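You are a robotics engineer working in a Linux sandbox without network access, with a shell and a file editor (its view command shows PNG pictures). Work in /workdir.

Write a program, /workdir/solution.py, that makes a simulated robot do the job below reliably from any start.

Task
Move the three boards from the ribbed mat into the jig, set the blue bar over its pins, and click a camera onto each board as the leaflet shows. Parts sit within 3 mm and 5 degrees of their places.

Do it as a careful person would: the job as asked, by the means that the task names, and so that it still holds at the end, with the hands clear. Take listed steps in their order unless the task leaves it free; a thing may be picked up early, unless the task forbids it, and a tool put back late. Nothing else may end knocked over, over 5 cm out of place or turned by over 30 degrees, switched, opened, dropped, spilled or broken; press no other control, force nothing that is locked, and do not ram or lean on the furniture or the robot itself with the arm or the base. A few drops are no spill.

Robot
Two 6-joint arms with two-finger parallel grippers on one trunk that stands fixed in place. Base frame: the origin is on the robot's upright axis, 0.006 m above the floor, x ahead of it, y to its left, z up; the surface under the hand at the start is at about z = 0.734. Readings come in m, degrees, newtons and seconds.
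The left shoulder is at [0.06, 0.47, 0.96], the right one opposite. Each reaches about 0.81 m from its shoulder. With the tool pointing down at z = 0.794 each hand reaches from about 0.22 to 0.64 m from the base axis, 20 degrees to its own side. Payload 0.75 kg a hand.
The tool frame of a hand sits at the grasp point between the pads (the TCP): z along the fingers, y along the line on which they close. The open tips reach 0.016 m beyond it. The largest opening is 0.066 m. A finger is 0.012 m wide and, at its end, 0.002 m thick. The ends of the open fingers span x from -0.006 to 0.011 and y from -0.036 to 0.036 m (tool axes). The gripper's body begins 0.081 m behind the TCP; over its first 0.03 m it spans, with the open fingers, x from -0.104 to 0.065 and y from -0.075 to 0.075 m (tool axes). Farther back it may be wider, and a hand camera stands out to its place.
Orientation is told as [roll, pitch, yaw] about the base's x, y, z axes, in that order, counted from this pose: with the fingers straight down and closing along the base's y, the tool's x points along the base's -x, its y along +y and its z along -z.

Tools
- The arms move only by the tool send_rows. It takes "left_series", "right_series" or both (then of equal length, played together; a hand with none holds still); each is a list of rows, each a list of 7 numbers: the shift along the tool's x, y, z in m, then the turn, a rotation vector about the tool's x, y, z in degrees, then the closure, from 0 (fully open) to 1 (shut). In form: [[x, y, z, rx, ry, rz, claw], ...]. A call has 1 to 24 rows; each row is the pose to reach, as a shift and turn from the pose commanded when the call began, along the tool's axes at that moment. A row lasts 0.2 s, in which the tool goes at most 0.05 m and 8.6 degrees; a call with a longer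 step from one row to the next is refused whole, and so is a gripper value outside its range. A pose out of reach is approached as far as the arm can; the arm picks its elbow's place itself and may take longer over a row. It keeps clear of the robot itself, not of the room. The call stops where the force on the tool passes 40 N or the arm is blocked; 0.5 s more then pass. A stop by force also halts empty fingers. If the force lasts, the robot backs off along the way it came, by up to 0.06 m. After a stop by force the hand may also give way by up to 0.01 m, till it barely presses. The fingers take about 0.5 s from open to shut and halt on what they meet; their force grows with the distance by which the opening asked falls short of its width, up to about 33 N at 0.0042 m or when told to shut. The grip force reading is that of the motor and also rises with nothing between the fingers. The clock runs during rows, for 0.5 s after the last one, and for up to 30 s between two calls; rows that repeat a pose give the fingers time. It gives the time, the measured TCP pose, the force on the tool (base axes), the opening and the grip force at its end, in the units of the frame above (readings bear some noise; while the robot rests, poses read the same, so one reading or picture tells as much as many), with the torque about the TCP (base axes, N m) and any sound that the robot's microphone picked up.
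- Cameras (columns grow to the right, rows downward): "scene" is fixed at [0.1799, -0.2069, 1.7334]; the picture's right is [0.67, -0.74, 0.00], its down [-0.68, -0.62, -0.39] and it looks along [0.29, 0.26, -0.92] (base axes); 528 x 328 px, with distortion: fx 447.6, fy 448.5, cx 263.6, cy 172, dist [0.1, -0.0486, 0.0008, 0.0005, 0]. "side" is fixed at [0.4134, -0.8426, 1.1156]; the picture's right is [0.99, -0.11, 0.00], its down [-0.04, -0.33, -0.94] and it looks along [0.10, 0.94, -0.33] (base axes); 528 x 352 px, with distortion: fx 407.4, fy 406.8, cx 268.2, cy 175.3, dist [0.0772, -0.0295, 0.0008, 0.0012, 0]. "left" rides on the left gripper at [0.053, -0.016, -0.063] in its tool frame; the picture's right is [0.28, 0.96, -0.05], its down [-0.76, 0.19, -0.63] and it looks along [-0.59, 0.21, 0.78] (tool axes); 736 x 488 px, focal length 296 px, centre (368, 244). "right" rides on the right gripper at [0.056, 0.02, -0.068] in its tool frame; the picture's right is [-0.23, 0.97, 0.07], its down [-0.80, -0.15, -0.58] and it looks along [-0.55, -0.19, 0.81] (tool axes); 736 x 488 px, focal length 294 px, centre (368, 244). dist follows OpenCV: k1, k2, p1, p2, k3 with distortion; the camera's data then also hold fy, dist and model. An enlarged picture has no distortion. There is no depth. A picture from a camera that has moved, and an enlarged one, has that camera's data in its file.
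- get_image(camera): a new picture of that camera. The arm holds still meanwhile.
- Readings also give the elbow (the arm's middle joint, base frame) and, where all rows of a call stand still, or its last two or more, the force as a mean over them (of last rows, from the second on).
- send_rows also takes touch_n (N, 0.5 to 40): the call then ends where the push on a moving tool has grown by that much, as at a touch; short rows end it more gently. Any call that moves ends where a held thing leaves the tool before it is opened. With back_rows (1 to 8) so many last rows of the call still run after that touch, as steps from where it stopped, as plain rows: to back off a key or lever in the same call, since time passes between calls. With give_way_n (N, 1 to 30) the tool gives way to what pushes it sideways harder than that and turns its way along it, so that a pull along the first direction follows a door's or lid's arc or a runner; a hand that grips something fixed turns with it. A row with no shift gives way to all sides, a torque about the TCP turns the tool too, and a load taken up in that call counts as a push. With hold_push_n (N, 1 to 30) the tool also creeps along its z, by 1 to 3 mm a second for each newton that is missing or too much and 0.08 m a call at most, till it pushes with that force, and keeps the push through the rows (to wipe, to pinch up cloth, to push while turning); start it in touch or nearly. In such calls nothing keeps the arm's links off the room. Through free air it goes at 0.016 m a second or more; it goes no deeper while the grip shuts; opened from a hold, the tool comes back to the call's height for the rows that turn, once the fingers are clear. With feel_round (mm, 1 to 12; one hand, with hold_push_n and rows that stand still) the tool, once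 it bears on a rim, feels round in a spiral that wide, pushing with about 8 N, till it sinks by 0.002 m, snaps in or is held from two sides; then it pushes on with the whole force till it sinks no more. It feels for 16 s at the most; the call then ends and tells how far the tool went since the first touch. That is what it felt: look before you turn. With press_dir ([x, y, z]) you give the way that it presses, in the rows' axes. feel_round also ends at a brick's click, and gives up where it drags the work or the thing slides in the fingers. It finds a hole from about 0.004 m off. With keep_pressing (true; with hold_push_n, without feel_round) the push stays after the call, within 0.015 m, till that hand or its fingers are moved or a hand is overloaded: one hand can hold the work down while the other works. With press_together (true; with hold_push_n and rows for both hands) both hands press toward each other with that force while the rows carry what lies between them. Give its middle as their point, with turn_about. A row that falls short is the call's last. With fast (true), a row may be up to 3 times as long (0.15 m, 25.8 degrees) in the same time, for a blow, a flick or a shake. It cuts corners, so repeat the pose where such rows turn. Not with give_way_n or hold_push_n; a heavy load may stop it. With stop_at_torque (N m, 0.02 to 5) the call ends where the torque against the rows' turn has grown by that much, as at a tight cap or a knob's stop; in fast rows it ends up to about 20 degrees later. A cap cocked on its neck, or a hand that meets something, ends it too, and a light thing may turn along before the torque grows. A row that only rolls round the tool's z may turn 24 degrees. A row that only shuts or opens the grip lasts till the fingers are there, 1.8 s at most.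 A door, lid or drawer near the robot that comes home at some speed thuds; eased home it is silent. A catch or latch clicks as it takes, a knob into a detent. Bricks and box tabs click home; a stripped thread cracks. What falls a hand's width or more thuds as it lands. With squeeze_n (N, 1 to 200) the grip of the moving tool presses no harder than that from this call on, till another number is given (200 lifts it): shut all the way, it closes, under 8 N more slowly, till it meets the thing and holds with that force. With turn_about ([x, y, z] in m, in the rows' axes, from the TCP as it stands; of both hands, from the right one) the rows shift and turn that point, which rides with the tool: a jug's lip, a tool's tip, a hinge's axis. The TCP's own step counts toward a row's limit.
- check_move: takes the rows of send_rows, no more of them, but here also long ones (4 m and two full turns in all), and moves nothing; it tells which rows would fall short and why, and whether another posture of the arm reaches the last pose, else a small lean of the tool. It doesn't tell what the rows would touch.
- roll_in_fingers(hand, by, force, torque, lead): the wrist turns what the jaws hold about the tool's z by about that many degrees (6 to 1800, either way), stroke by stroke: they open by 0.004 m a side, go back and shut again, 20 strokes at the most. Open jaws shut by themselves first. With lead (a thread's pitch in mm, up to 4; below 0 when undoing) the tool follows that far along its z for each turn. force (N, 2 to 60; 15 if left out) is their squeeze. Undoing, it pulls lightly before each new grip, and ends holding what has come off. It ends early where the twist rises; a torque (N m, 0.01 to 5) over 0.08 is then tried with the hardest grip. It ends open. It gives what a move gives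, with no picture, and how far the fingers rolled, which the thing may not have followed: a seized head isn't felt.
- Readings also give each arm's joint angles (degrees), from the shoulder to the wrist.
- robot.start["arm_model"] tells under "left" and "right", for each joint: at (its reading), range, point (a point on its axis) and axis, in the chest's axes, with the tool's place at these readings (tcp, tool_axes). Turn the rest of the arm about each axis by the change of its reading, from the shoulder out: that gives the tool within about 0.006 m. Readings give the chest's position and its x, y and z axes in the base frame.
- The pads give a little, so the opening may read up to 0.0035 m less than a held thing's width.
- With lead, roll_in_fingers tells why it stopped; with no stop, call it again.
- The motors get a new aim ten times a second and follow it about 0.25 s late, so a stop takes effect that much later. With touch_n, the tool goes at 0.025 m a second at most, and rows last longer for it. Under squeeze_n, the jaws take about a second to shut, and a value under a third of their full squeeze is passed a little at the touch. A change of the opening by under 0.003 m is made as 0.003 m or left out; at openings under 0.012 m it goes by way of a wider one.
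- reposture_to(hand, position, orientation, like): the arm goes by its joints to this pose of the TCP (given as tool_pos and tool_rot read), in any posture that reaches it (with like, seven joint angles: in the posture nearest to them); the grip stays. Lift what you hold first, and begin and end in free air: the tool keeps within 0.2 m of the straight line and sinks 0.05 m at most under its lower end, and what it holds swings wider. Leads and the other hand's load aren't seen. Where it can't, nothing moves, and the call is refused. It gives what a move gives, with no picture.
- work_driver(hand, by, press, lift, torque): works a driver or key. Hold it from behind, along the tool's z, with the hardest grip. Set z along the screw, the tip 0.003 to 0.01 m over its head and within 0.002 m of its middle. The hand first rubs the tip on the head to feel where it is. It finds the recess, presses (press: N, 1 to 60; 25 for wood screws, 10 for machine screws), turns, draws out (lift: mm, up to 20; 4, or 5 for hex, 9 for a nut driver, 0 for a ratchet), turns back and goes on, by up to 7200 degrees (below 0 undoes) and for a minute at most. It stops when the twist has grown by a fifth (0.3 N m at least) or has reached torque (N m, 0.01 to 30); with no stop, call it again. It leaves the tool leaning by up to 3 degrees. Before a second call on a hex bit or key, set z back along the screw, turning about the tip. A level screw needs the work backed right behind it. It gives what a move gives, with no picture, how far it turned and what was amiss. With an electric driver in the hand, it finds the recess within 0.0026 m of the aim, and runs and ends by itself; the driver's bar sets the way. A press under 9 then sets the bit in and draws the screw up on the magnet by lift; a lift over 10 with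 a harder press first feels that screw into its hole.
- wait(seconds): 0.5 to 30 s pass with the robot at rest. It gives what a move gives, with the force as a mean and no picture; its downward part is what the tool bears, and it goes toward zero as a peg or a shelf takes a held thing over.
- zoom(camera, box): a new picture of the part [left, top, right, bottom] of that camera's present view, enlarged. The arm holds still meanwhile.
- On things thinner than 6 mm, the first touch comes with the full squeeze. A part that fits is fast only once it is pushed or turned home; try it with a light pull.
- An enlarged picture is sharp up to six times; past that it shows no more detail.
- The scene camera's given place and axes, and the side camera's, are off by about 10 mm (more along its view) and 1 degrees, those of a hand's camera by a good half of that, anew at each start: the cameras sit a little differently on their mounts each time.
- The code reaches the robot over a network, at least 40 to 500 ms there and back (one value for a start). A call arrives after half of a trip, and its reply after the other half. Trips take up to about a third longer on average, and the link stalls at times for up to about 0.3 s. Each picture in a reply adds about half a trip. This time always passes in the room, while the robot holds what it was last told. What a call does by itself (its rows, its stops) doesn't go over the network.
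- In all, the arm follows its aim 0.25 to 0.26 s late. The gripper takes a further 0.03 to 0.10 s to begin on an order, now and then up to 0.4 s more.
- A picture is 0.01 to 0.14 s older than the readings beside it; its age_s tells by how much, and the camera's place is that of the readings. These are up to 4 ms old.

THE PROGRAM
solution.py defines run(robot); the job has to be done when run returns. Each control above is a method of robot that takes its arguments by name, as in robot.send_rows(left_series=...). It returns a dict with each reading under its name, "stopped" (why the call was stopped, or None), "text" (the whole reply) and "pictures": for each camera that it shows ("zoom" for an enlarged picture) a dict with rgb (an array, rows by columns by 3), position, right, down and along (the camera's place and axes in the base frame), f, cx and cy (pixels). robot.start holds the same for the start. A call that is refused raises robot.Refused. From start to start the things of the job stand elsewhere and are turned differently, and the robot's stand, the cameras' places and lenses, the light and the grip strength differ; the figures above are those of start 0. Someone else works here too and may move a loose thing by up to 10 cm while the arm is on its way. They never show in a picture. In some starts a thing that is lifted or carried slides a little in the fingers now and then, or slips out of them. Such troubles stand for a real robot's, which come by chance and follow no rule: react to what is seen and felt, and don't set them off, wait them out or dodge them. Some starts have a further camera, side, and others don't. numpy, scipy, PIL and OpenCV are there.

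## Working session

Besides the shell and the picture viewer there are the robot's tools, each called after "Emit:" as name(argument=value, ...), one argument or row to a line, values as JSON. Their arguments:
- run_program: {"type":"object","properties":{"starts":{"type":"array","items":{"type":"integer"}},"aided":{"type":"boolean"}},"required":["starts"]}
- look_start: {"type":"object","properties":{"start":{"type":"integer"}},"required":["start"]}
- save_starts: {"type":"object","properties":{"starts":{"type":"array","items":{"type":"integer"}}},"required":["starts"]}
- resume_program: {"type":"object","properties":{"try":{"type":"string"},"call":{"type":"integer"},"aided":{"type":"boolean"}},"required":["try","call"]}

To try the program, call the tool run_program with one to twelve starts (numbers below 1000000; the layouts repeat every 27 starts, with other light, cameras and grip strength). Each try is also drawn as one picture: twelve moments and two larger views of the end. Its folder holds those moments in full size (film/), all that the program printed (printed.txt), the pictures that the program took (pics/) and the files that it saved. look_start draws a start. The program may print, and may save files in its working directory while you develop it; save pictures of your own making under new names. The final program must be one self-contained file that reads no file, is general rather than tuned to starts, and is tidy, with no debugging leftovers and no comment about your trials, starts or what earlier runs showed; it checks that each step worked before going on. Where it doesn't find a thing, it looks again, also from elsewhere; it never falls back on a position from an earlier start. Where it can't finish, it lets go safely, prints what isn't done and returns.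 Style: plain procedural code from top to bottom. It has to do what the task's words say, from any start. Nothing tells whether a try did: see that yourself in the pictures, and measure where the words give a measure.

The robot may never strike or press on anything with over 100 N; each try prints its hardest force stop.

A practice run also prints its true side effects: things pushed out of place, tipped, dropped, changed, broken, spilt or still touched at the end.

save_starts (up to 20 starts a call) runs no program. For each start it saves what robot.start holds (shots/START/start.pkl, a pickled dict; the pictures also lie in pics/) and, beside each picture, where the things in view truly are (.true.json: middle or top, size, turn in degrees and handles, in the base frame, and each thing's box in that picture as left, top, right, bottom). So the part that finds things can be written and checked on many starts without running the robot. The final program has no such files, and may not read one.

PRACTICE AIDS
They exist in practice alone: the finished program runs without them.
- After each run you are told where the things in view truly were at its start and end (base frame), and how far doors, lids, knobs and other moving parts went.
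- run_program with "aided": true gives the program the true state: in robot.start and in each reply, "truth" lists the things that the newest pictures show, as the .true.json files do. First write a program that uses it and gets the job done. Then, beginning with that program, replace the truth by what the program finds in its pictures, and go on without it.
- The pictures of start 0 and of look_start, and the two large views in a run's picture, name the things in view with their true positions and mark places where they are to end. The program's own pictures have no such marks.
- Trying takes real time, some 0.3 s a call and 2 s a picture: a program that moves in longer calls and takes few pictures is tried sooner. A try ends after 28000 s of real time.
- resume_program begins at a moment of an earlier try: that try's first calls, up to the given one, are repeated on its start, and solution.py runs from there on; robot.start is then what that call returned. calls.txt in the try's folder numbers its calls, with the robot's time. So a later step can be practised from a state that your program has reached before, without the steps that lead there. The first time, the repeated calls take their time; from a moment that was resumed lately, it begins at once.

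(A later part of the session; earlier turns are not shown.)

```bash
cd /workdir && sed -n 1,420p job.py
```

```text
from mot import *

# ---------------------------------------------------------------- the things of the job
# A thing has a "kind" and a "place"; while held, a "grip" (the hand's pose in its frame) and the "side" that holds it;
# once in place, a "seat" in the jig's frame. A kind tells, in the thing's own frame:
#   seeing    stages: ever finer shapes, each with its grain     tops: heights over the bench at which it may lie
#             sway: doubt of its roll     proof: share of edges that proves it     apart: least distance of two
#             field: half the width of a view that searches for it
#   taking    boxes: its bulk     foot: its height when it lies on the bench     grips: the grips to choose from
#             width, opening, release: the fingers' gap when holding, nearing and leaving it     squeeze: in N
#             grip_stops: heights over the grip at which the hand halts, with the play allowed aside and in height
#   carrying  take_tilts, put_tilts: slight tilts allowed for the sake of reach     travel: the hand's height
#             way_in, way_down: the poses by which it nears its seat, or the bench
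#   seating   descent: heights at which it is lined up, to within play     probing: lengthwise shift at a new try
#             seating: forces to press with, each with a radius to rattle by
#             proud, slack: how high, and how far off in x, y and yaw, it may be seen when it is home


def make_grips(point, leans, flips=(0, 180), headings=(0,)):
    """Grips across the thing's y axis, with the fingers' lowest corner at the point, turned by each heading."""
    corners = 5 * np.sin(np.radians(leans))
    leaning = [pose(np.add(point, (corner, 0, abs(corner))), (0, -lean, 0)) for lean, corner in zip(leans, corners)]
    return np.array([pose(turn=(0, 0, heading)) @ tips @ pose(turn=(0, 0, flip)) @ DOWN
                     for tips, flip, heading in product(leaning, flips, headings)])


def make_tilts(rolls, pitches=(0,), yaws=(0,)):
    return np.array([pose(turn=(0, 0, yaw)) @ pose(turn=(roll, pitch, 0))
                     for roll, pitch, yaw in product(rolls, pitches, yaws)])


def laying_out(*steps):
    """A lifted board's printer hangs from its hinge, so the board comes down nose up and backwards to lay it out."""
    return [pose((61 + ahead, 0, height), (0, -tilt, 0)) @ pose((-61, 0, 0)) for ahead, height, tilt in steps]


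BOARD = {
    "name": "board", "stages": [(BOARD_ROUGH, 1.5), (BOARD_FINE, .3)],
    "tops": (20, 45), "sway": 2, "proof": .6, "apart": 45, "field": 150,
    "boxes": [(-62, 61, -31, 31, -5.5, 4), (61, 130, -41, 41, -5.5, 35), (61, 100, -41, 41, -66, 0)], "foot": 6.3,
    "grips": np.vstack([make_grips((4, .45, -4.2), range(-15, 46, 5)),
                        make_grips((4, .45, -4.2), (-35, -25), flips=(0,))]),
    "width": 61, "opening": WIDEST, "release": WIDEST, "squeeze": 200, "grip_stops": [(0, 1.5, 1)],
    "take_tilts": make_tilts((-2, 0, 2)), "put_tilts": make_tilts(range(-6, 7, 3)), "travel": 145,
    "way_in": laying_out((25, 62, 15), (0, 42, 8), (0, 24, 0)),
    "way_down": laying_out((70, 80, 15), (30, 52, 15), (0, 31, 0), (0, 15, 0)),
    "descent": (12, 7), "play": .6, "probing": 0, "seating": [(7, 2), (7, 4)], "proud": 1.2, "slack": (2, 2, 4.4)}
BAR = {
    "name": "bar", "stages": [(BAR_EDGES, 2), (BAR_EDGES, .6)],
    "tops": (17, 45), "sway": .05, "proof": .62, "apart": 100, "field": 200,
    "boxes": [(-152, 152, -8, 8, -15, 0)], "foot": 17,
    "grips": make_grips((-77, 0, -10), (0, 5, 10), flips=(180,), headings=(0, 180)),
    "width": 16, "opening": 36, "release": 36, "squeeze": 200, "grip_stops": [(0, 1.5, 1)],
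    "take_tilts": make_tilts(range(-15, 16, 5)), "put_tilts": make_tilts(range(-15, 16, 5)), "travel": 110,
    "way_in": [pose((0, 0, 54)), pose((0, 0, 40))], "way_down": [pose((0, 0, 20))],
    "descent": (32, 28), "play": .6, "probing": 4, "seating": [(5, 2), (5, 3), (5, 3)],
    "proud": 5, "slack": (12, 3, 1.5)}
CAMERA = {
    "name": "camera", "stages": [(MODULE_EDGES, .5), (MODULE_EDGES, .2)],
    "tops": (9, 28, 47), "sway": 2, "proof": .68, "apart": 25, "field": 70,
    "boxes": [(-17.4, -13.5, -8.1, 3.1, -.3, .9), (-13.5, -4, -3.1, 3.1, -.3, .4), (-4.2, 4.2, -4.2, 4.2, -.3, 4.5)],
    "foot": .3, "grips": make_grips((0, 0, 1.2), range(-30, 46, 5)),
    "width": 8.3, "opening": 17, "release": 15, "squeeze": 32, "grip_stops": [(0, 1.5, 1)],
    "take_tilts": make_tilts((-4, 0, 4), (-5, 0, 5), range(-15, 16, 5)),
    "put_tilts": np.vstack([make_tilts(np.linspace(-4.5, 4.5, 7), (-8, -4, 0, 4), (-1, 0, 1)),
                            make_tilts(range(-14, 15, 2), (-8, -4, 0))]),
    "travel": 95, "way_in": [pose((0, 0, 28)), pose((0, 0, 14))], "way_down": [pose((0, 0, 18))],
    "descent": (7,), "play": .8, "probing": 0, "seating": [(2, 0)], "proud": 2.9, "slack": (1.2, 1.2, 1.9)}
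JIG = {
    "name": "jig", "stages": [(JIG_EDGES, 3), (JIG_EDGES, .6)], "posts": JIG_POSTS, "covers": [],
    "tops": (8,), "sway": 2, "proof": .6, "apart": 100,
    "boxes": [(-106, 106, -156, 156, -8, 21), (-86, -70, 134, 150, 0, 44), (-86, -70, -150, -134, 0, 44)]}
REST = {
    "name": "module rest", "stages": [(REST_EDGES, 2), (REST_EDGES, .7)],
    "tops": (15,), "sway": 2, "proof": .82, "apart": 100, "boxes": [(-48, 48, -52, 52, -15, 0)]}

# A fallen bar is held nearer its middle; "righted" tells what a quarter turn makes of it.
FIRM_BAR = {**BAR, "grips": make_grips((-46, 0, -11), (0, 5, 10), flips=(180,), headings=(0, 180)),
            "grip_stops": [(0, 6, 7)]}
BAR_ON_SIDE = {**FIRM_BAR, "stages": [(BAR_SIDE_EDGES, 2), (BAR_SIDE_EDGES, .6)], "sway": 1, "width": 12,
               "righted": (FIRM_BAR, pose((0, 6, -8), (-90, 0, 0)))}
BAR_ON_BACK = {**FIRM_BAR, "stages": [(BAR_BACK_EDGES, 2), (BAR_BACK_EDGES, .6)], "sway": 1,
               "righted": (BAR_ON_SIDE, pose((0, 8, -6), (-90, 0, 0)))}
# Among a board's parts the fingers have little room beside a camera.
CAMERA_ON_BOARD = {**CAMERA, "grips": make_grips((0, 0, 1.4), range(-30, 46, 5)), "opening": 13, "release": 11.5,
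                   "grip_stops": [(6, .6, 1.5), (0, 1.5, 1)]}
CAMERA_ON_BACK = {**CAMERA_ON_BOARD, "stages": [(MODULE_BACK_EDGES, .5), (MODULE_BACK_EDGES, .25)], "proof": .74,
                  "release": 15}

IN_SLOT = [pose((-30, y, 16)) for y in SLOTS]
ON_PINS = [pose((-77.8, 0, 32), (0, 0, turn)) for turn in (90, -90)]
ON_BOARD = pose((46.77, -5.02, 1.35))
ON_FLEX = pose((-8.9, 0, .4)) @ make_grips((0, 0, 0), (40, 45, 50), flips=(180,), headings=range(-30, 31, 15))
PLATFORM = (np.eye(4), (-500, 205, -800, 800, 0, 845))  # the robot's own
BEHIND_JIG = (160, 600, -900, 900, 0, 300)
MAT_UNDER_BOARD = (-80, 80, -50, 50, -20, -6)
SAMPLE_BOARD = (-95, 69, -38, 46, -8, 5)
BENCH_POINTS = [(490, 230), (500, -100), (340, -150), (500, -340), (350, 90),
                (500, 80), (430, 380), (380, -380), (600, 330), (600, -420)]  # views that cover all that is in reach
DOUBTS = [(0, 0, 0, 0), (12, -10, 0, 0), (12, 10, 0, 0),
          (30, 0, 5, 0), (30, 0, -5, 0), (30, 0, 0, 5), (30, 0, 0, -5)]  # least reach, height, roll, pitch
ROUGH_BENCH = 740  # its height for the first look round; it is then measured
TRAVEL_HEIGHT = 100
TRIES = 30


def postures(kind):
    """The ways in which a thing of the kind may be found lying."""
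    if kind["name"] == "bar":
        return BAR, BAR_ON_SIDE, BAR_ON_BACK
    return (kind, CAMERA_ON_BACK) if kind is CAMERA_ON_BOARD else (kind,)


def things_of(cell, kind):
    return [thing for thing in cell["things"] if thing["kind"]["name"] == kind["name"]]


def usable(things):
    return [thing for thing in things if "aside" not in thing]


# ---------------------------------------------------------------- planning


def obstacles(cell, but=None):
    others = [thing for thing in cell["things"] if thing is not but]
    return cell["fixed"] + [(thing["place"], box) for thing in others for box in thing["kind"]["boxes"]]


def clearance(places, points, blocks):
    """For each of the places, how near the points that ride on it come to any block."""
    room = np.full(len(places), 100.0)
    for frame, (x0, x1, y0, y1, _, top) in blocks:
        relative = inv(frame) @ places
        x, y, z = np.swapaxes(relative[:, :3, :3] @ points.T + relative[:, :3, 3:], 0, 1)
        room = np.minimum(room, np.max([x0 - x, x - x1, y0 - y, y - y1, z - top], axis=0).min(1))
    return room


def hand_points(opening):
    half = *product((28, -28), range(15, 76, 15), [80]), (-106, 25, 111), (-85, 25, 118), (56, 28, 72), (66, 28, 88)
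    body = [(x, side * y, -depth) for side in (1, -1) for x, y, depth in half]
    corners = np.vstack([finger_corners(opening, side, (25, 36, 47, 58, 69)) for side in (1, -1)])
    return np.vstack([body, corners, (corners[::2] + corners[1::2]) / 2])


def outline_points(kind):
    return np.array([(x, y, box[4]) for box in kind["boxes"]
                     for x in np.linspace(*box[:2], 7) for y in np.linspace(*box[2:4], 3)])


def backed_off(hands, height):
    """Hand poses that much higher: the first 30 mm straight up, the rest half way back along the fingers."""
    hands = np.array(hands)
    slant = np.maximum(np.asarray(height) - 30, 0)[..., None] / 2
    hands[..., :2, 3] += slant * hands[..., :2, 2] / hands[..., 2:3, 2]
    hands[..., 2, 3] += height
    return hands


def aloft(cell, hands, height=TRAVEL_HEIGHT):
    return backed_off(hands, np.maximum(cell["bench"] + height - hands[..., 2, 3], 0))


def strain(cell, side, thing, places, grips, way=()):
    """Grows as taking the thing, or putting it by that way, brings the hand near the arm's limits or other things."""
    kind = thing["kind"]
    stations = [places @ step @ grips for step in (*way[:1], np.eye(4))]
    reach = np.min([spare_reach(side, hands) for hands in (*stations, aloft(cell, stations[0], kind["travel"]))], 0)
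    room = np.min([clearance(hands, hand_points(kind["opening"]), obstacles(cell, thing)) for hands in stations], 0)
    return np.exp(np.minimum((12 - reach) / 5, 20)) + np.exp(np.minimum((8 - room) / 4, 20))


def awkwardness(grips):
    """Fingers that stand upright hold best, and a camera that looks straight down sees best."""
    lean, slant = np.degrees(np.arccos(np.clip(-grips[:, 2, :3] @ [[0, -.6], [0, 0], [1, .8]], -1, 1))).T
    return (lean / 40) ** 2 + (slant / 42) ** 4


def eased(cell, side, thing, place, grips, way=()):
    """For each grip, the least strain with the thing at the place, and the slight tilt that gives it."""
    tilts, slight = (thing["kind"]["put_tilts"], (3, 6, 2)) if way else (thing["kind"]["take_tilts"], (3, 6, 6))
    costs = np.array([norm(turn_of(tilt) / slight) ** 2 + strain(cell, side, thing, place @ tilt, grips, way)
                      for tilt in tilts])
    return costs.min(0), tilts[costs.argmin(0)]


def winding(side, hands):
    """The turn of the wrist's last joint, scaled so that a change of it counts as a cost."""
    return joints_for(side, hands.reshape(-1, 4, 4))[:, 5] / 200


def free_spots(cell, thing):
    """Some thousand places on the bare bench for the thing, and how cramped each is."""
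    kind = thing["kind"]
    turns = np.array([pose((0, 0, cell["bench"] + kind["foot"]), (0, 0, yaw)) for yaw in range(0, 360, 10)])
    spots = np.vstack([pose((x, y, 0)) @ turns for x in range(250, 480, 10) for y in range(-300, 301, 15)])
    blocks = [block for block in obstacles(cell, thing) if block is not cell["floor"]]
    room = np.min([clearance(spots @ pose((ahead, 0, 0)), outline_points(kind) * (1, 1, 0) - (0, 0, 50), blocks)
                   for ahead in (0, kind["way_down"][0][0, 3] * 0.6)], axis=0)
    free = np.random.default_rng(0).permutation(np.flatnonzero(room >= min(0, room.max())))[:4000]
    elbow_room = clearance(spots[free] @ DOWN, hand_points(WIDEST), [PLATFORM])
    return spots[free], np.exp((30 - room[free]) / 8) + 4 * np.exp(-elbow_room / 35)


def plan(cell, thing, seats):
    """The best arm and grip for moving the thing, and its seat; or a free spot, if it has to be taken anew there."""
    kind, place = thing["kind"], thing["place"]
    if "grip" in thing:
        grips, takes = np.array([thing["grip"], *kind["grips"]]), {(thing["side"], 0): 0}
    else:
        grips = kind["grips"]
        takes = {(side, i): cost for side in SHOULDERS
                 for i, cost in enumerate(awkwardness(grips) + eased(cell, side, thing, place, grips)[0])}
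    if "righted" in kind or kind is CAMERA_ON_BACK:
        side, i = min(takes, key=takes.get)
        return {"cost": takes[side, i], "side": side, "grip": grips[i]}
    puts, ways = [], []
    for side, seat in product(SHOULDERS, seats):
        goal = cell["jig"]["place"] @ seat
        wound = winding(side, goal @ grips)
        carrying = abs(wound - winding(side, place @ grips)) + 6 * thing.get("misses", 0)
        for i, cost in enumerate(awkwardness(grips) + eased(cell, side, thing, goal, grips, kind["way_in"])[0]):
            puts.append((cost, side, i, wound[i]))
            ways.append({"cost": takes.get((side, i), np.inf) + carrying[i] + cost,
                         "side": side, "grip": grips[i], "seat": seat})
    relay_cost = 4 + 4 * thing.get("relays", 0) + 4 * ("grip" in thing)
    if min(way["cost"] for way in ways) > min(takes.values()) + min(puts)[0] + relay_cost:
        spots, cramped = free_spots(cell, thing)
        onward = np.min([strain(cell, side, thing, spots, grips[i]) + abs(wound - winding(side, spots @ grips[i]))
                         + cost for cost, side, i, wound in sorted(puts)[:5]], axis=0)
        for side, i in sorted(takes, key=takes.get)[:8]:
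            costs = (takes[side, i] + abs(winding(side, spots @ grips[i]) - winding(side, place @ grips[i]))
                     + strain(cell, side, thing, spots, grips[i], kind["way_down"]) + cramped + onward + relay_cost)
            ways.append({"cost": costs.min(), "side": side, "grip": grips[i], "spot": spots[costs.argmin()]})
    return min(ways, key=lambda way: way["cost"])


# ---------------------------------------------------------------- moving about


def travel(cell, arm, goal, height=TRAVEL_HEIGHT, load=()):
    """Takes the hand to the goal at travel height, turning it round in the open if need be."""
    side = arm["side"]
    if arm["hand"][2, 3] < cell["bench"] + height - 15:
        withdraw(cell, arm, height)
    start, routes, merits = arm["hand"], [], []
    for spin in (0, 1, -1):
        routes.append(direct := between(start, goal, 30, spin))
        for skip in (0, len(direct) // 4):
            turning = np.array(direct[skip:len(direct) - skip])
            turning[:, :2, 3] = 390, 0.6 * SHOULDERS[side][1]
            routes.append([*between(start, turning[0], 30), *turning[1:], *between(turning[-1], goal, 30)])
    for route in routes:
        hands = np.array([start, *route])
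        jump = abs(np.diff(joints_for(side, hands), axis=0)).max()
        room = clearance(hands[1:], np.vstack([hand_points(arm["width"]), *load]), cell["fixed"]).min()
        merits.append(min(10, spare_reach(side, hands[1:]).min(), room, 40 - jump) - len(route) / 20)
    drive(arm, joints_for(side, np.array(routes[np.argmax(merits)])), 45)


def withdraw(cell, arm, height):
    hand = arm["hand"]
    glide(arm, raised(hand, 30), aloft(cell, hand, max(height, hand[2, 3] + 31 - cell["bench"])))


def park(cell, arm):
    place = pose((300, 1.1 * SHOULDERS[arm["side"]][1], 950)) @ DOWN
    if distance(arm["hand"], place) > 30:
        travel(cell, arm, place)


def use(cell, side):
    """The arm of that side, with the other one out of its way."""
    park(cell, cell["arms"][OTHER[side]])
    return cell["arms"][side]


def lower(arm, depth, step):
    """Lowers the hand till it bears on something; tells whether it does."""
    start = arm["hand"]
    while start[2, 3] - arm["hand"][2, 3] < depth:
        height = arm["hand"][2, 3]
        nudge(arm, raised(start, height - start[2, 3] - step), free=False)
        if height - arm["hand"][2, 3] < step / 2:
            return True
    return False


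def plumb(arm, place, grip):
    """The hand's goal for that grip on a level place; the way is turned back by as much as the wrist is read askew."""
    askew = np.clip(np.degrees(np.cross(place[:3, 2], (0, 0, 1))), -6, 6)
    way = (place @ grip - arm["hand"])[:3, 3]
    return pose(apply(pose(turn=askew), way) - way) @ place @ grip


def close_in(arm, goal, play, height_play):
    """Nudges the hand till it stands at the goal; it isn't lifted for a trifle, as the shoulder jerks when reversed."""
    sunk = 0
    for tries in range(10):
        nudge(arm, raised(goal, sunk))
        *aside, above = (arm["hand"] - goal)[:3, 3]
        if norm(aside) < play * 1.1 ** tries and abs(above) < height_play + tries / 4:
            return
        if above > 8:
            break
        sunk = above if -height_play < above < 0 else 0
    raise Mishap("the hand did not get to its goal")


def touch(arm, goal):
    """Sets the hand down on what lies under it at the goal."""
    for _ in range(5):
        close_in(arm, raised(goal, 5), 0.7, 2)
        nudge(arm, raised(goal, -1.5), free=False)
        if distance(arm["hand"], goal) < 1.4:
            return
    raise Mishap("the fingers did not land where they should")


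def sink(arm, goal):
    """Lowers the hand toward the goal as far as it gets, in steps so short that it hardly veers where it is held up."""
    gap = np.inf
    while gap > 11 and (arm["hand"] - goal)[2, 3] < gap - 4:
        gap = (arm["hand"] - goal)[2, 3]
        nudge(arm, raised(goal, gap - 8 if gap > 11 else 0), free=False)


# ---------------------------------------------------------------- looking


def hide_thing(view, thing):
    for box in thing["kind"]["boxes"]:
        hide(view, apply(thing["place"], corners_of(box)))


def sight(arm, kind, guesses, reach, twist, cover=None):
    """Looks closely for a thing near the guesses; gives its pose and how well it was made out."""
    edges = kind["stages"][-1][0]
    margins = np.max(reach) * corners_of((-1, 1, -1, 1, 0, 0))
    view = arm["view"] = look(arm, apply(guesses[0], np.vstack([edges[:, :3] + margin for margin in margins])))
    if cover:
        hide_thing(view, cover)
    return home_in(view, kind, guesses, reach, twist)


def locate(arm, thing, reach, twist=4, cover=None, guesses=()):
    """Brings the thing's place up to date; the wider the reach, the more its height and tilt are in doubt too."""
    doubts = [pose((0, 0, height), (roll, pitch, 0)) for least, height, roll, pitch in DOUBTS if np.max(reach) >= least]
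    place, share = sight(arm, thing["kind"], guesses or thing["place"] @ doubts, reach, twist, cover)
    if share < thing["kind"]["proof"] - 0.2:
        raise Mishap(f"the {thing['kind']['name']} was not seen where it was expected")
    thing["place"] = place


def in_sight(arm, thing):
    """Tells whether the fingers leave enough of the thing in view to measure it."""
    return count_shown(blank_view(arm), thing["place"], thing["kind"]["stages"][-1][0]) >= 45


def crosswise_edges(arm, thing):
    """Which of the thing's crosswise edges show in the last picture; only they tell where it lies lengthwise."""
    edges = thing["kind"]["stages"][-1][0]
    return match_edges(arm["view"], edges[abs(edges[:, 4]) > 0.7], thing["place"], 0.5)[3]


def on_sample_card(view, board):
    return fit([(view, SAMPLE_CARD_EDGES)], board, (8, 6, 4, 3, 2))[1] > 0.65


def discover(cell, arm, view, kind, guesses, count):
    """Adds the things of the kind that lie at the guesses, each checked close up, till that many are known."""
    shape, grain = kind["stages"][0]
    reach = (45, 10) if kind["name"] == "bar" else 5 * grain
    reaches, leeway = grain * np.array([6, 4, 3, 2, 1.4, 1]), (40, 40, 20, 2 * kind["sway"], 4, 15)
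    for guess in guesses:
        known = things_of(cell, kind)
        place, share = best_of(fit([(view, shape)], guess @ pose(turn=(0, 0, yaw)), reaches, leeway) for yaw in (0, 90))
        taken = any(distance(thing["place"], place) < max(kind["apart"], 45 * ("seat" in thing)) for thing in known)
        if len(known) >= count or share < 0.6 or taken or abs(place - guess)[2, 3] > 45:
            continue
        sightings = []
        for posture in postures(kind):
            seen, share = sight(arm, posture, [place, place @ pose(turn=(0, 0, 180))], reach, 5)
            new = all(distance(thing["place"], seen) > 15 for thing in known)
            if kind["name"] == "board" and on_sample_card(view, seen):
                cell["fixed"].append((seen, SAMPLE_BOARD))
            elif share > posture["proof"] and new and abs(seen - guess)[2, 3] < 45:
                sightings.append(({"kind": posture, "place": seen}, (share - 0.6) * len(posture["stages"][-1][0])))
        if sightings:
            cell["things"].append(best_of(sightings)[0])


def overlook(cell, side, point, height):
    """Brings the hand to where its camera looks down on the point between the fingers."""
    arm = use(cell, side)
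    x, y = point - SHOULDERS[side][:2]
    facing = pose((*SHOULDERS[side][:2], cell["bench"] + height), (0, 0, np.degrees(np.arctan2(y, x))))
    out = np.clip(np.hypot(x, y) - 0.25 * height, 260, 560 - 0.2 * height)
    open_to(arm, WIDEST)
    travel(cell, arm, facing @ pose((out, arm["mount"][1, 3] * height / 120, 0)) @ DOWN)
    return arm


def survey(cell, wanted, points, reach, side=None):
    """Looks round one point after another till the wanted number of each kind is known; tells whether it is."""
    for point in np.array(points):
        if all(len(things_of(cell, kind)) >= count for kind, count in wanted):
            break
        arm = overlook(cell, side or ("left" if point[1] > 0 else "right"), point, min(reach + 80, 280))
        centre, coarseness = pose((*point, cell["bench"])), 1.5 if reach > 150 else 1
        view = look(arm, apply(centre, corners_of((-reach - 15, reach + 15) * 2 + (0, 15))))
        for kind, count in wanted:
            for top, posture in product(kind["tops"] if "jig" in cell else kind["tops"][:1], postures(kind)):
                if len(things_of(cell, kind)) < count:
                    shape, grain = posture["stages"][0]
                    guesses = scan(view, shape, raised(centre, top), reach, 180, grain * coarseness, 2 * count)
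                    discover(cell, arm, view, posture, guesses, count)
            if kind["name"] == "board" and "jig" in cell:
                discover(cell, arm, view, kind, tumbled_boards(view, cell["bench"]), count)
```

```bash
cd /workdir && sed -n 421,900p job.py
```

```text
    return all(len(things_of(cell, kind)) >= count for kind, count in wanted)


def search(cell, kind, count, place, side=None):
    """Looks for that many further things of the kind at the place and all round it; gives those found."""
    known = len(things_of(cell, kind))
    steps = np.array(sorted(product((0, -1, 1), repeat=2), key=norm))
    survey(cell, [(kind, known + count)], place[:2, 3] + 1.3 * kind["field"] * steps, kind["field"], side)
    return things_of(cell, kind)[known:]


def at_hand(cell, kind):
    """The things of the kind that are still to be had; if none is known, the bench is searched from two heights."""
    if all("seat" in thing for thing in usable(things_of(cell, kind))):
        wanted = [(kind, len(things_of(cell, kind)) + 1)]
        for reach in 2 * kind["field"], 1.3 * kind["field"]:
            survey(cell, wanted, BENCH_POINTS, reach)
    return [thing for thing in usable(things_of(cell, kind)) if "seat" not in thing]


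# ---------------------------------------------------------------- taking, carrying and letting go


def approach(cell, arm, thing, grip):
    """Brings the open hand to just above its grip on the thing, looking at the thing anew at each stop."""
    open_to(arm, WIDEST)
    travel(cell, arm, aloft(cell, thing["place"] @ backed_off(grip, 70)))
    locate(arm, thing, 32, 10)
    glide(arm, plumb(arm, thing["place"], backed_off(grip, 40)))
    locate(arm, thing, 8)
    open_to(arm, max(thing["kind"]["opening"], 24))
    glide(arm, plumb(arm, thing["place"], raised(grip, 16)))
    locate(arm, thing, 4)
    close_in(arm, plumb(arm, thing["place"], raised(grip, 10)), 1.5, 3)
    locate(arm, thing, 2, 2)
    found = crosswise_edges(arm, thing)
    if found.sum() < 0.4 * len(found) - 1:
        raise Mishap(f"the end of the {thing['kind']['name']} was not seen where it was expected")


def grasp(cell, arm, thing, grip):
    kind, tilt = thing["kind"], eased(cell, arm["side"], thing, thing["place"], grip[None])[1][0]
    approach(cell, arm, thing, tilt @ grip)
    before = thing["place"]
    set_opening(arm, kind["opening"])
    for height, *play in kind["grip_stops"]:
        close_in(arm, plumb(arm, thing["place"], raised(tilt @ grip, height)), *play)
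        if in_sight(arm, thing):
            locate(arm, thing, 3)
    if (inv(before) @ thing["place"])[2, 2] < 0.998:
        raise Mishap(f"a finger has tipped the {kind['name']}")
    set_opening(arm, 0, squeeze_n=kind["squeeze"])
    thing.update(grip=inv(thing["place"]) @ arm["hand"], side=arm["side"])
    check_hold(arm, thing)


def off_centre(thing, seat):
    """A camera that lies beside its seat leaves no room for the outer finger, so the grip is shifted to sweep it in."""
    x, y, _ = (inv(thing["place"]) @ seat)[:3, 3]
    beside = thing["kind"]["name"] == "camera" and abs(x) < 12 and 2.5 < abs(y) < 9
    return pose((0, 1.3 * np.sign(y) * beside, 0))


def holds(arm, thing):
    return abs(arm["width"] - thing["kind"]["width"] + 1) < 3.5


def squared(grip):
    """The grip once the fingers have centred the thing and turned it square to themselves."""
    held = inv(grip)
    turn = np.degrees(np.cross(held[:3, 1], (0, np.sign(held[1, 1]), 0)))
    return inv(pose(held[:3, 3] * (1, 0, 1), turn) @ pose(turn=turn_of(held)))


def check_hold(arm, thing):
    """Measures how the thing has slid or turned between the fingers, as far as they don't hide it."""
    if not holds(arm, thing):
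        raise Mishap(f"the {thing['kind']['name']} is not in the fingers")
    along, swings = thing["grip"][0, 3], sorted(range(-28, 29, 7), key=abs)
    for _ in range(2):
        guesses = [arm["hand"] @ pose(turn=(0, swing, 0)) @ inv(squared(thing["grip"])) for swing in swings]
        thing["place"] = guesses[0]
        if in_sight(arm, thing):
            locate(arm, thing, (5, 1.2), 2, guesses=guesses)
            if crosswise_edges(arm, thing).sum() < 6:
                thing["place"] = thing["place"] @ pose(((inv(thing["place"]) @ arm["hand"])[0, 3] - along, 0, 0))
        thing["grip"] = inv(thing["place"]) @ arm["hand"]
        if norm(turn_of(inv(guesses[0]) @ thing["place"])) < 5:
            break


def carry(cell, arm, thing, goal):
    kind, grip = thing["kind"], thing["grip"]
    load = apply(inv(grip), outline_points(kind))
    travel(cell, arm, aloft(cell, goal @ grip, kind["travel"]), kind["travel"], load)


def turn_over(cell, arm, bar):
    """Gives a fallen bar a quarter turn in the air, where the other hand takes it from above."""
    taker, (kind, turn) = cell["arms"][OTHER[arm["side"]]], bar["kind"]["righted"]
    giving = inv(turn) @ bar["grip"]
    grip = next(grip for grip in kind["grips"] if grip[0, 3] * giving[0, 3] < 0)
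    yaw = 90 + 90 * np.sign(giving[1, 2] * SHOULDERS[arm["side"]][1])
    carry(cell, arm, bar, pose((400, 0, cell["bench"] + 170), (0, 0, yaw)) @ inv(turn))
    check_hold(arm, bar)
    held = dict(bar)
    bar.update(kind=kind, place=bar["place"] @ turn)
    try:
        grasp(cell, taker, bar, grip)
    except Mishap:
        bar.update(held)
        set_opening(taker, WIDEST)
        glide(taker, raised(taker["hand"], 70))
        raise
    set_opening(arm, kind["release"])
    glide(arm, arm["hand"] @ pose((0, 0, -70)))


def snapped(arm):
    """Tells whether a plug was heard to snap in, and not to pop out again."""
    return arm["heard"].rfind("snap") > arm["heard"].rfind("pop")


def let_go(arm, thing):
    """Opens and lifts the fingers; beside a snapped camera they slide back first, or they might lift its board."""
    bear_down(arm, 0)
    grip = thing.pop("grip")
    thing.update(place=arm["hand"] @ inv(grip), misses=0)
    (loosen if thing["kind"] is CAMERA_ON_BOARD else set_opening)(arm, thing["kind"]["release"])
    if snapped(arm):
        glide(arm, thing["place"] @ pose((-8, 0, 0)) @ grip)
    glide(arm, raised(arm["hand"], 30))


def set_down(cell, arm, thing, spot):
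    way = thing["kind"]["way_down"]
    carry(cell, arm, thing, spot @ way[0])
    glide(arm, *(spot @ step @ thing["grip"] for step in way))
    if not lower(arm, 40, 5):
        raise Mishap("the bench was not felt")
    let_go(arm, thing)
    thing["relays"] = thing.get("relays", 0) + 1


def put_aside(cell, arm, thing):
    """Lays the held thing out of the way: a camera on its rest if there is room in reach, else on the bench."""
    kind, (spots, costs) = thing["kind"], free_spots(cell, thing)
    for rest in things_of(cell, REST):
        free = all(distance(camera["place"], rest["place"]) > 20 for camera in things_of(cell, CAMERA))
        if kind["name"] == "camera" and free:
            middle = [rest["place"] @ pose(turn=(0, 0, yaw)) @ pose((4, 0, 0)) for yaw in range(0, 360, 10)]
            spots, costs = np.vstack([middle, spots]), np.r_[np.zeros(len(middle)), costs + 5]
    costs += strain(cell, arm["side"], thing, spots, thing["grip"], kind["way_down"])
    set_down(cell, arm, thing, spots[costs.argmin()])
    thing["aside"] = True
    print(f"A {kind['name']} was put aside.")


# ---------------------------------------------------------------- seating


def seat_offset(arm, thing, jig, seat, reach):
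    """How the thing lies to its seat, both seen from where the hand stands."""
    if "grip" in thing:
        check_hold(arm, thing)
    else:
        locate(arm, thing, reach)
    locate(arm, jig, reach, 2 + reach / 5, thing)
    return inv(jig["place"] @ seat) @ thing["place"]


def on_seat(cell, arm, thing, seat, askew=5):
    """Tells whether the thing is seen to lie on its seat by itself, turned by less than askew."""
    thing["place"] = cell["jig"]["place"] @ seat
    set_opening(arm, WIDEST)
    try:
        offset = seat_offset(arm, thing, cell["jig"], seat, 16)
    except Mishap:
        return False
    aside = offset[:2, 3] / np.maximum(thing["kind"]["slack"][:2], 2.5)
    return norm(aside) < 1 and offset[2, 3] < min(thing["kind"]["proud"] + 0.8, 3) and norm(turn_of(offset)) < askew


def check_seat(cell, arm, thing, seat, askew=5):
    if not on_seat(cell, arm, thing, seat, askew):
        raise Mishap(f"the {thing['kind']['name']} is not seen on its seat")


def tilted_seat(cell, thing, seat):
    """The seat, tilted where that brings it within the arm's reach."""
    place = cell["jig"]["place"] @ seat
    return seat @ eased(cell, thing["side"], thing, place, thing["grip"][None], thing["kind"]["way_in"])[1][0]


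def lookout(cell, arm, thing, place):
    """Where to carry the thing, near the place, so that it and the fingers leave much of the jig in view."""
    jig, view = cell["jig"], blank_view(arm)
    hide_thing(view, thing)
    shifts, shown = np.array(list(product((0, -40, -80), range(-80, 81, 40), [0]))), []
    hands = aloft(cell, np.array([pose(shift) @ place @ thing["grip"] for shift in shifts]), thing["kind"]["travel"])
    for camera in hands @ arm["mount"]:
        edges = shape_from(apply(inv(jig["place"]), camera[:3, 3]), jig["kind"]["stages"][0][0], jig["kind"])
        shown.append(count_shown({**view, "pose": camera}, jig["place"], edges))
    merits = np.minimum(shown, 300) - norm(shifts, axis=1) / 2 + 10 * np.minimum(spare_reach(arm["side"], hands), 5)
    return pose(shifts[np.argsort(-merits)[2 * thing.get("misses", 0) % 7]]) @ place


def bring_over(cell, arm, thing, seat):
    """Takes the held thing to just above its seat, directly if it all but lies there; gives the seat as reachable."""
    kind, jig = thing["kind"], cell["jig"]
    if distance(jig["place"] @ seat, thing["place"]) < 35:
        offset, under_bar = seat_offset(arm, thing, jig, seat, 32), "covers" in kind
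        if under_bar or norm(offset[:3, 3]) < 9 and norm(turn_of(offset)) < 25:
            goal, height = tilted_seat(cell, thing, seat), kind["descent"][0] + 3
            glide(arm, raised(arm["hand"], max(height - offset[2, 3], 0)),
                  plumb(arm, jig["place"], raised(goal, height) @ thing["grip"]))
            seat_offset(arm, thing, jig, seat, 8)
            return goal
    entry = jig["place"] @ tilted_seat(cell, thing, seat) @ kind["way_in"][0]
    carry(cell, arm, thing, lookout(cell, arm, thing, entry))
    seat_offset(arm, thing, jig, seat, 32 + 10 * thing.get("misses", 0))
    goal = tilted_seat(cell, thing, seat)
    carry(cell, arm, thing, jig["place"] @ goal @ kind["way_in"][0])
    for steps, reach in (kind["way_in"][:1], 14), (kind["way_in"][1:], 8):
        glide(arm, *(plumb(arm, jig["place"], goal @ step @ thing["grip"]) for step in steps))
        seat_offset(arm, thing, jig, seat, reach)
    return goal


def hover(arm, thing, jig, seat, goal):
    """Brings the held thing to just above the goal, guided by the hand's camera."""
    kind = thing["kind"]
    for height in kind["descent"]:
        play = kind["play"] + (height - kind["descent"][-1]) / 5
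        close_in(arm, plumb(arm, jig["place"], raised(goal, height) @ thing["grip"]), play, 2)
        seat_offset(arm, thing, jig, seat, 2)


def press_home(arm, thing, jig, seat, aim, vigour):
    """Presses the held thing down at the aim; tells whether it is seen to touch its seat."""
    kind, hand = thing["kind"], plumb(arm, jig["place"], raised(aim, -0.5) @ thing["grip"])
    for force, radius in kind["seating"]:
        sink(arm, hand)
        bear_down(arm, vigour * force)
        if radius:
            rattle(arm, vigour * radius)
        offset = seat_offset(arm, thing, jig, seat, 3)
        ends = apply(offset, corners_of(kind["boxes"][0]) * (.8, .8, 0))[:, 2].reshape(2, -1).min(1) / kind["proud"]
        *aside, turned = np.divide([*offset[:2, 3], yaw_of(offset)], kind["slack"])
        if snapped(arm) or min(ends) < 1 and max(ends) < 3 and max(norm(aside), abs(turned)) < vigour:
            return True
    return False


def ease_off(arm, thing):
    bear_down(arm, 0)
    glide(arm, raised(arm["hand"], thing["kind"]["descent"][0]))


def land(arm, thing, jig, seat, goal):
    """Sets the held thing on its seat; where it misses or sticks, with more vigour and, for the bar, shifted along."""
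    for vigour, probe in (1, 0), (1.2, 1), (1.4, -1), (1.6, 2):
        aim = goal @ pose((probe * thing["kind"]["probing"] * thing["grip"][0, 0], 0, 0))
        hover(arm, thing, jig, seat, aim)
        if press_home(arm, thing, jig, seat, aim, vigour):
            return
        ease_off(arm, thing)
    raise Mishap(f"the {thing['kind']['name']} does not go home")


def set_in(cell, arm, thing, seat):
    land(arm, thing, cell["jig"], seat, bring_over(cell, arm, thing, seat))
    let_go(arm, thing)
    check_seat(cell, arm, thing, seat)


def click(arm, forces):
    """Presses harder and harder till a camera's plug is heard to snap in."""
    for force in forces:
        if not snapped(arm):
            bear_down(arm, force)


def tamp(cell, arm, camera):
    """Presses a camera that lies on its socket home with the shut fingers, from where the arm can press best."""
    grip = ON_FLEX[np.argmin(strain(cell, arm["side"], camera, camera["place"], ON_FLEX))]
    approach(cell, arm, camera, raised(grip, 4))
    set_opening(arm, 0)
    touch(arm, plumb(arm, camera["place"], grip))
    click(arm, (5, 10, 15, 20, 26, 32))
    bear_down(arm, 0)
    glide(arm, raised(arm["hand"], 30))
    if not snapped(arm):
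        raise Mishap("the camera did not snap in")


def click_on(cell, arm, camera, seat):
    """Presses the held camera into its socket; where the grip can't do that, lays it there and presses from above."""
    jig, goal = cell["jig"], bring_over(cell, arm, camera, seat)
    camera["kind"], roll = CAMERA_ON_BOARD, turn_of(goal)[0]
    if abs(roll) < 5:
        land(arm, camera, jig, seat, goal)
        click(arm, (8, 13, 18))
        if not snapped(arm):
            ease_off(arm, camera)
            seat_offset(arm, camera, jig, seat, 4)
    if not snapped(arm):
        hover(arm, camera, jig, seat, goal)
        hand = plumb(arm, jig["place"], pose((0, -roll / 24, 1)) @ goal @ camera["grip"])
        close_in(arm, raised(hand, 3.5), 0.6, 0.6)
        nudge(arm, hand, free=False)
    let_go(arm, camera)
    if not snapped(arm):
        check_seat(cell, arm, camera, seat, 3)
        tamp(cell, arm, camera)


# ---------------------------------------------------------------- one thing, from where it lies to its seat


def deliver(cell, arm, thing, way):
    """Takes the held thing along the planned way."""
    if "seat" in way:
        (click_on if thing["kind"]["name"] == "camera" else set_in)(cell, arm, thing, way["seat"])
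    elif "spot" in way:
        set_down(cell, arm, thing, way["spot"])
    elif "righted" in thing["kind"]:
        turn_over(cell, arm, thing)
    else:
        put_aside(cell, arm, thing)


def recover(cell, arm, thing):
    """Gets the hand clear after a mishap and looks for the thing if it is lost; lists what there is to go on with."""
    kind = thing["kind"]
    if "grip" in thing and (snapped(arm) or arm["stops"] > 1 or not holds(arm, thing)):
        let_go(arm, thing)
    withdraw(cell, arm, kind["travel"])
    take_aim(arm)
    if "grip" in thing:
        thing.update(place=arm["hand"] @ inv(thing["grip"]), misses=thing.get("misses", 0) + 1)
    if "grip" in thing or snapped(arm):
        return [thing]
    cell["things"] = [other for other in cell["things"] if other is not thing]
    return search(cell, CAMERA_ON_BOARD if kind["name"] == "camera" else kind, 1, thing["place"], arm["side"])


def bring(cell, kind, seats, chosen=()):
    """Brings the chosen thing, or the handiest of the kind, to one of the seats; gives that thing."""
    arm, thing, upset, fumbles = None, None, False, 0
    for _ in range(TRIES):
        try:
            if upset:
                chosen, upset = recover(cell, arm, thing), False
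                if snapped(arm):
                    thing.update(seat=seats[0], side=arm["side"])
                    return thing
            if kind is CAMERA and chosen and fumbles > 4:
                print("A camera that can't be picked up is left lying.")
                chosen[0]["aside"], fumbles = True, 0
            things = usable(chosen) or at_hand(cell, kind)
            if not things:
                break
            way, thing = min(((plan(cell, one, seats), one) for one in things), key=lambda pair: pair[0]["cost"])
            arm, upset, fumbles = use(cell, way["side"]), True, fumbles + 1
            arm["heard"] = ""
            if way["cost"] > 1e5:
                raise Mishap(f"the {kind['name']} is out of reach")
            if "grip" not in thing:
                grasp(cell, arm, thing, off_centre(thing, cell["jig"]["place"] @ seats[0]) @ way["grip"])
            fumbles = 0
            deliver(cell, arm, thing, way)
            if "seat" in way:
                thing["seat"] = way["seat"]
                return thing
            chosen, upset = [thing], False
        except Mishap as mishap:
            print("Trying again, as", mishap)
    raise Mishap(f"no {kind['name']} could be put in its place")


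# ---------------------------------------------------------------- the job


def settled(jig, thing):
    """The thing, with the very place where it was seen to lie as its seat."""
    seen = inv(jig["place"]) @ thing["place"]
    thing["seat"] = pose((*seen[:2, 3], thing["seat"][2, 3]), (0, 0, yaw_of(seen)))
    return thing


def loaded_jig(boards, bars, detailed):
    """The jig with its seated things, which hide some of its edges and add theirs; fine ones of the detailed boards."""
    edges = [JIG_EDGES] + [moved(BOARD_ROUGH, board["seat"]) for board in boards]
    return {**JIG, "covers": [(thing["seat"], box) for thing in boards + bars for box in thing["kind"]["boxes"]],
            "stages": [(np.vstack(edges + [moved(BAR_EDGES[::3], bar["seat"]) for bar in bars]), 2),
                       (np.vstack(edges + [moved(BOARD_FINE, board["seat"]) for board in detailed]), .6)]}


def set_up(cell):
    """Calibrates the hand cameras and finds the things on the bench, and from them its height."""
    for arm in cell["arms"].values():
        take_aim(arm)
        park(cell, arm)
    for side, arm in cell["arms"].items():
        elsewhere = (overlook(cell, side, point, 200) for point in np.array(BENCH_POINTS[:5]))
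        if not calibrate(arm) and not any(map(calibrate, elsewhere)):
            raise Mishap(f"the {side} fingers were not made out")
    needed = [(BOARD, 3), (JIG, 1), (BAR, 1)]
    survey(cell, needed + [(REST, 1)], BENCH_POINTS, 300)
    if not survey(cell, needed, BENCH_POINTS, 150):
        raise Mishap("not all things were found")
    cell["jig"] = things_of(cell, JIG)[0]
    cell["bench"] = np.mean([thing["place"][2, 3] - thing["kind"]["tops"][0] for thing in cell["things"]])
    cell["floor"] = (np.eye(4), (-2000, 2000, -2000, 2000, 0, cell["bench"]))
    cell["fixed"] += [cell["floor"], (cell["jig"]["place"], BEHIND_JIG)]
    for board, ahead in product(things_of(cell, BOARD), (0, 60)):
        cell["fixed"].append((pose((ahead, 0, 0)) @ board["place"], MAT_UNDER_BOARD))


def work(cell, undone):
    """The leaflet's steps in their order; each is struck off the list once it is seen to be done."""
    jig, boards = cell["jig"], []
    for number, seat in enumerate(IN_SLOT, 1):
        boards.append(settled(jig, bring(cell, BOARD, [seat])))
        jig["kind"] = loaded_jig(boards, [], boards)
        undone.remove(f"board {number}")
    bar = settled(jig, bring(cell, BAR, ON_PINS))
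    undone.remove("the bar")
    for rest in things_of(cell, REST):
        search(cell, CAMERA, 4, rest["place"])
    for number, board in enumerate(boards, 1):
        jig["kind"] = loaded_jig(boards, [bar], [board])
        board["kind"] = {**BOARD, "covers": [(inv(board["seat"]) @ bar["seat"], BAR["boxes"][0])]}
        camera = bring(cell, CAMERA, [board["seat"] @ ON_BOARD])
        arm = cell["arms"][camera["side"]]
        if not on_seat(cell, arm, board, board["seat"]):
            undone += [f"board {number}", "the bar"]
            arm = cell["arms"][bring(cell, BOARD, [board["seat"]], [board])["side"]]
            undone.remove(f"board {number}")
        if on_seat(cell, arm, camera, camera["seat"]):
            undone.remove(f"camera {number}")
        if "the bar" in undone:
            jig["kind"] = loaded_jig(boards, [], boards)
            if not on_seat(cell, overlook(cell, arm["side"], bar["place"][:2, 3], 200), bar, bar["seat"]):
                bar = settled(jig, bring(cell, BAR, ON_PINS, [bar]))
            undone.remove("the bar")


def clear_hands(cell):
    """Puts down what is still held and takes both hands out of the way; tells whether they got there."""
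    for _ in range(3):
        try:
            for thing in cell["things"]:
                if "grip" in thing and holds(cell["arms"][thing["side"]], thing):
                    put_aside(cell, cell["arms"][thing["side"]], thing)
            for arm in cell["arms"].values():
                park(cell, arm)
            return True
        except Mishap as mishap:
            print("Trying again, as", mishap)
    return False


def run(robot):
    arms = {side: make_arm(robot, side) for side in SHOULDERS}
    cell = {"arms": arms, "things": [], "bench": ROUGH_BENCH, "fixed": [PLATFORM]}
    undone = ["board 1", "board 2", "board 3", "the bar", "camera 1", "camera 2", "camera 3"]
    try:
        set_up(cell)
        work(cell, undone)
    except Mishap as mishap:
        print("Giving up, as", mishap)
    if not clear_hands(cell):
        undone.append("clearing the hands")
    print("Not done: " + ", ".join(undone) if undone else "Done.")
```

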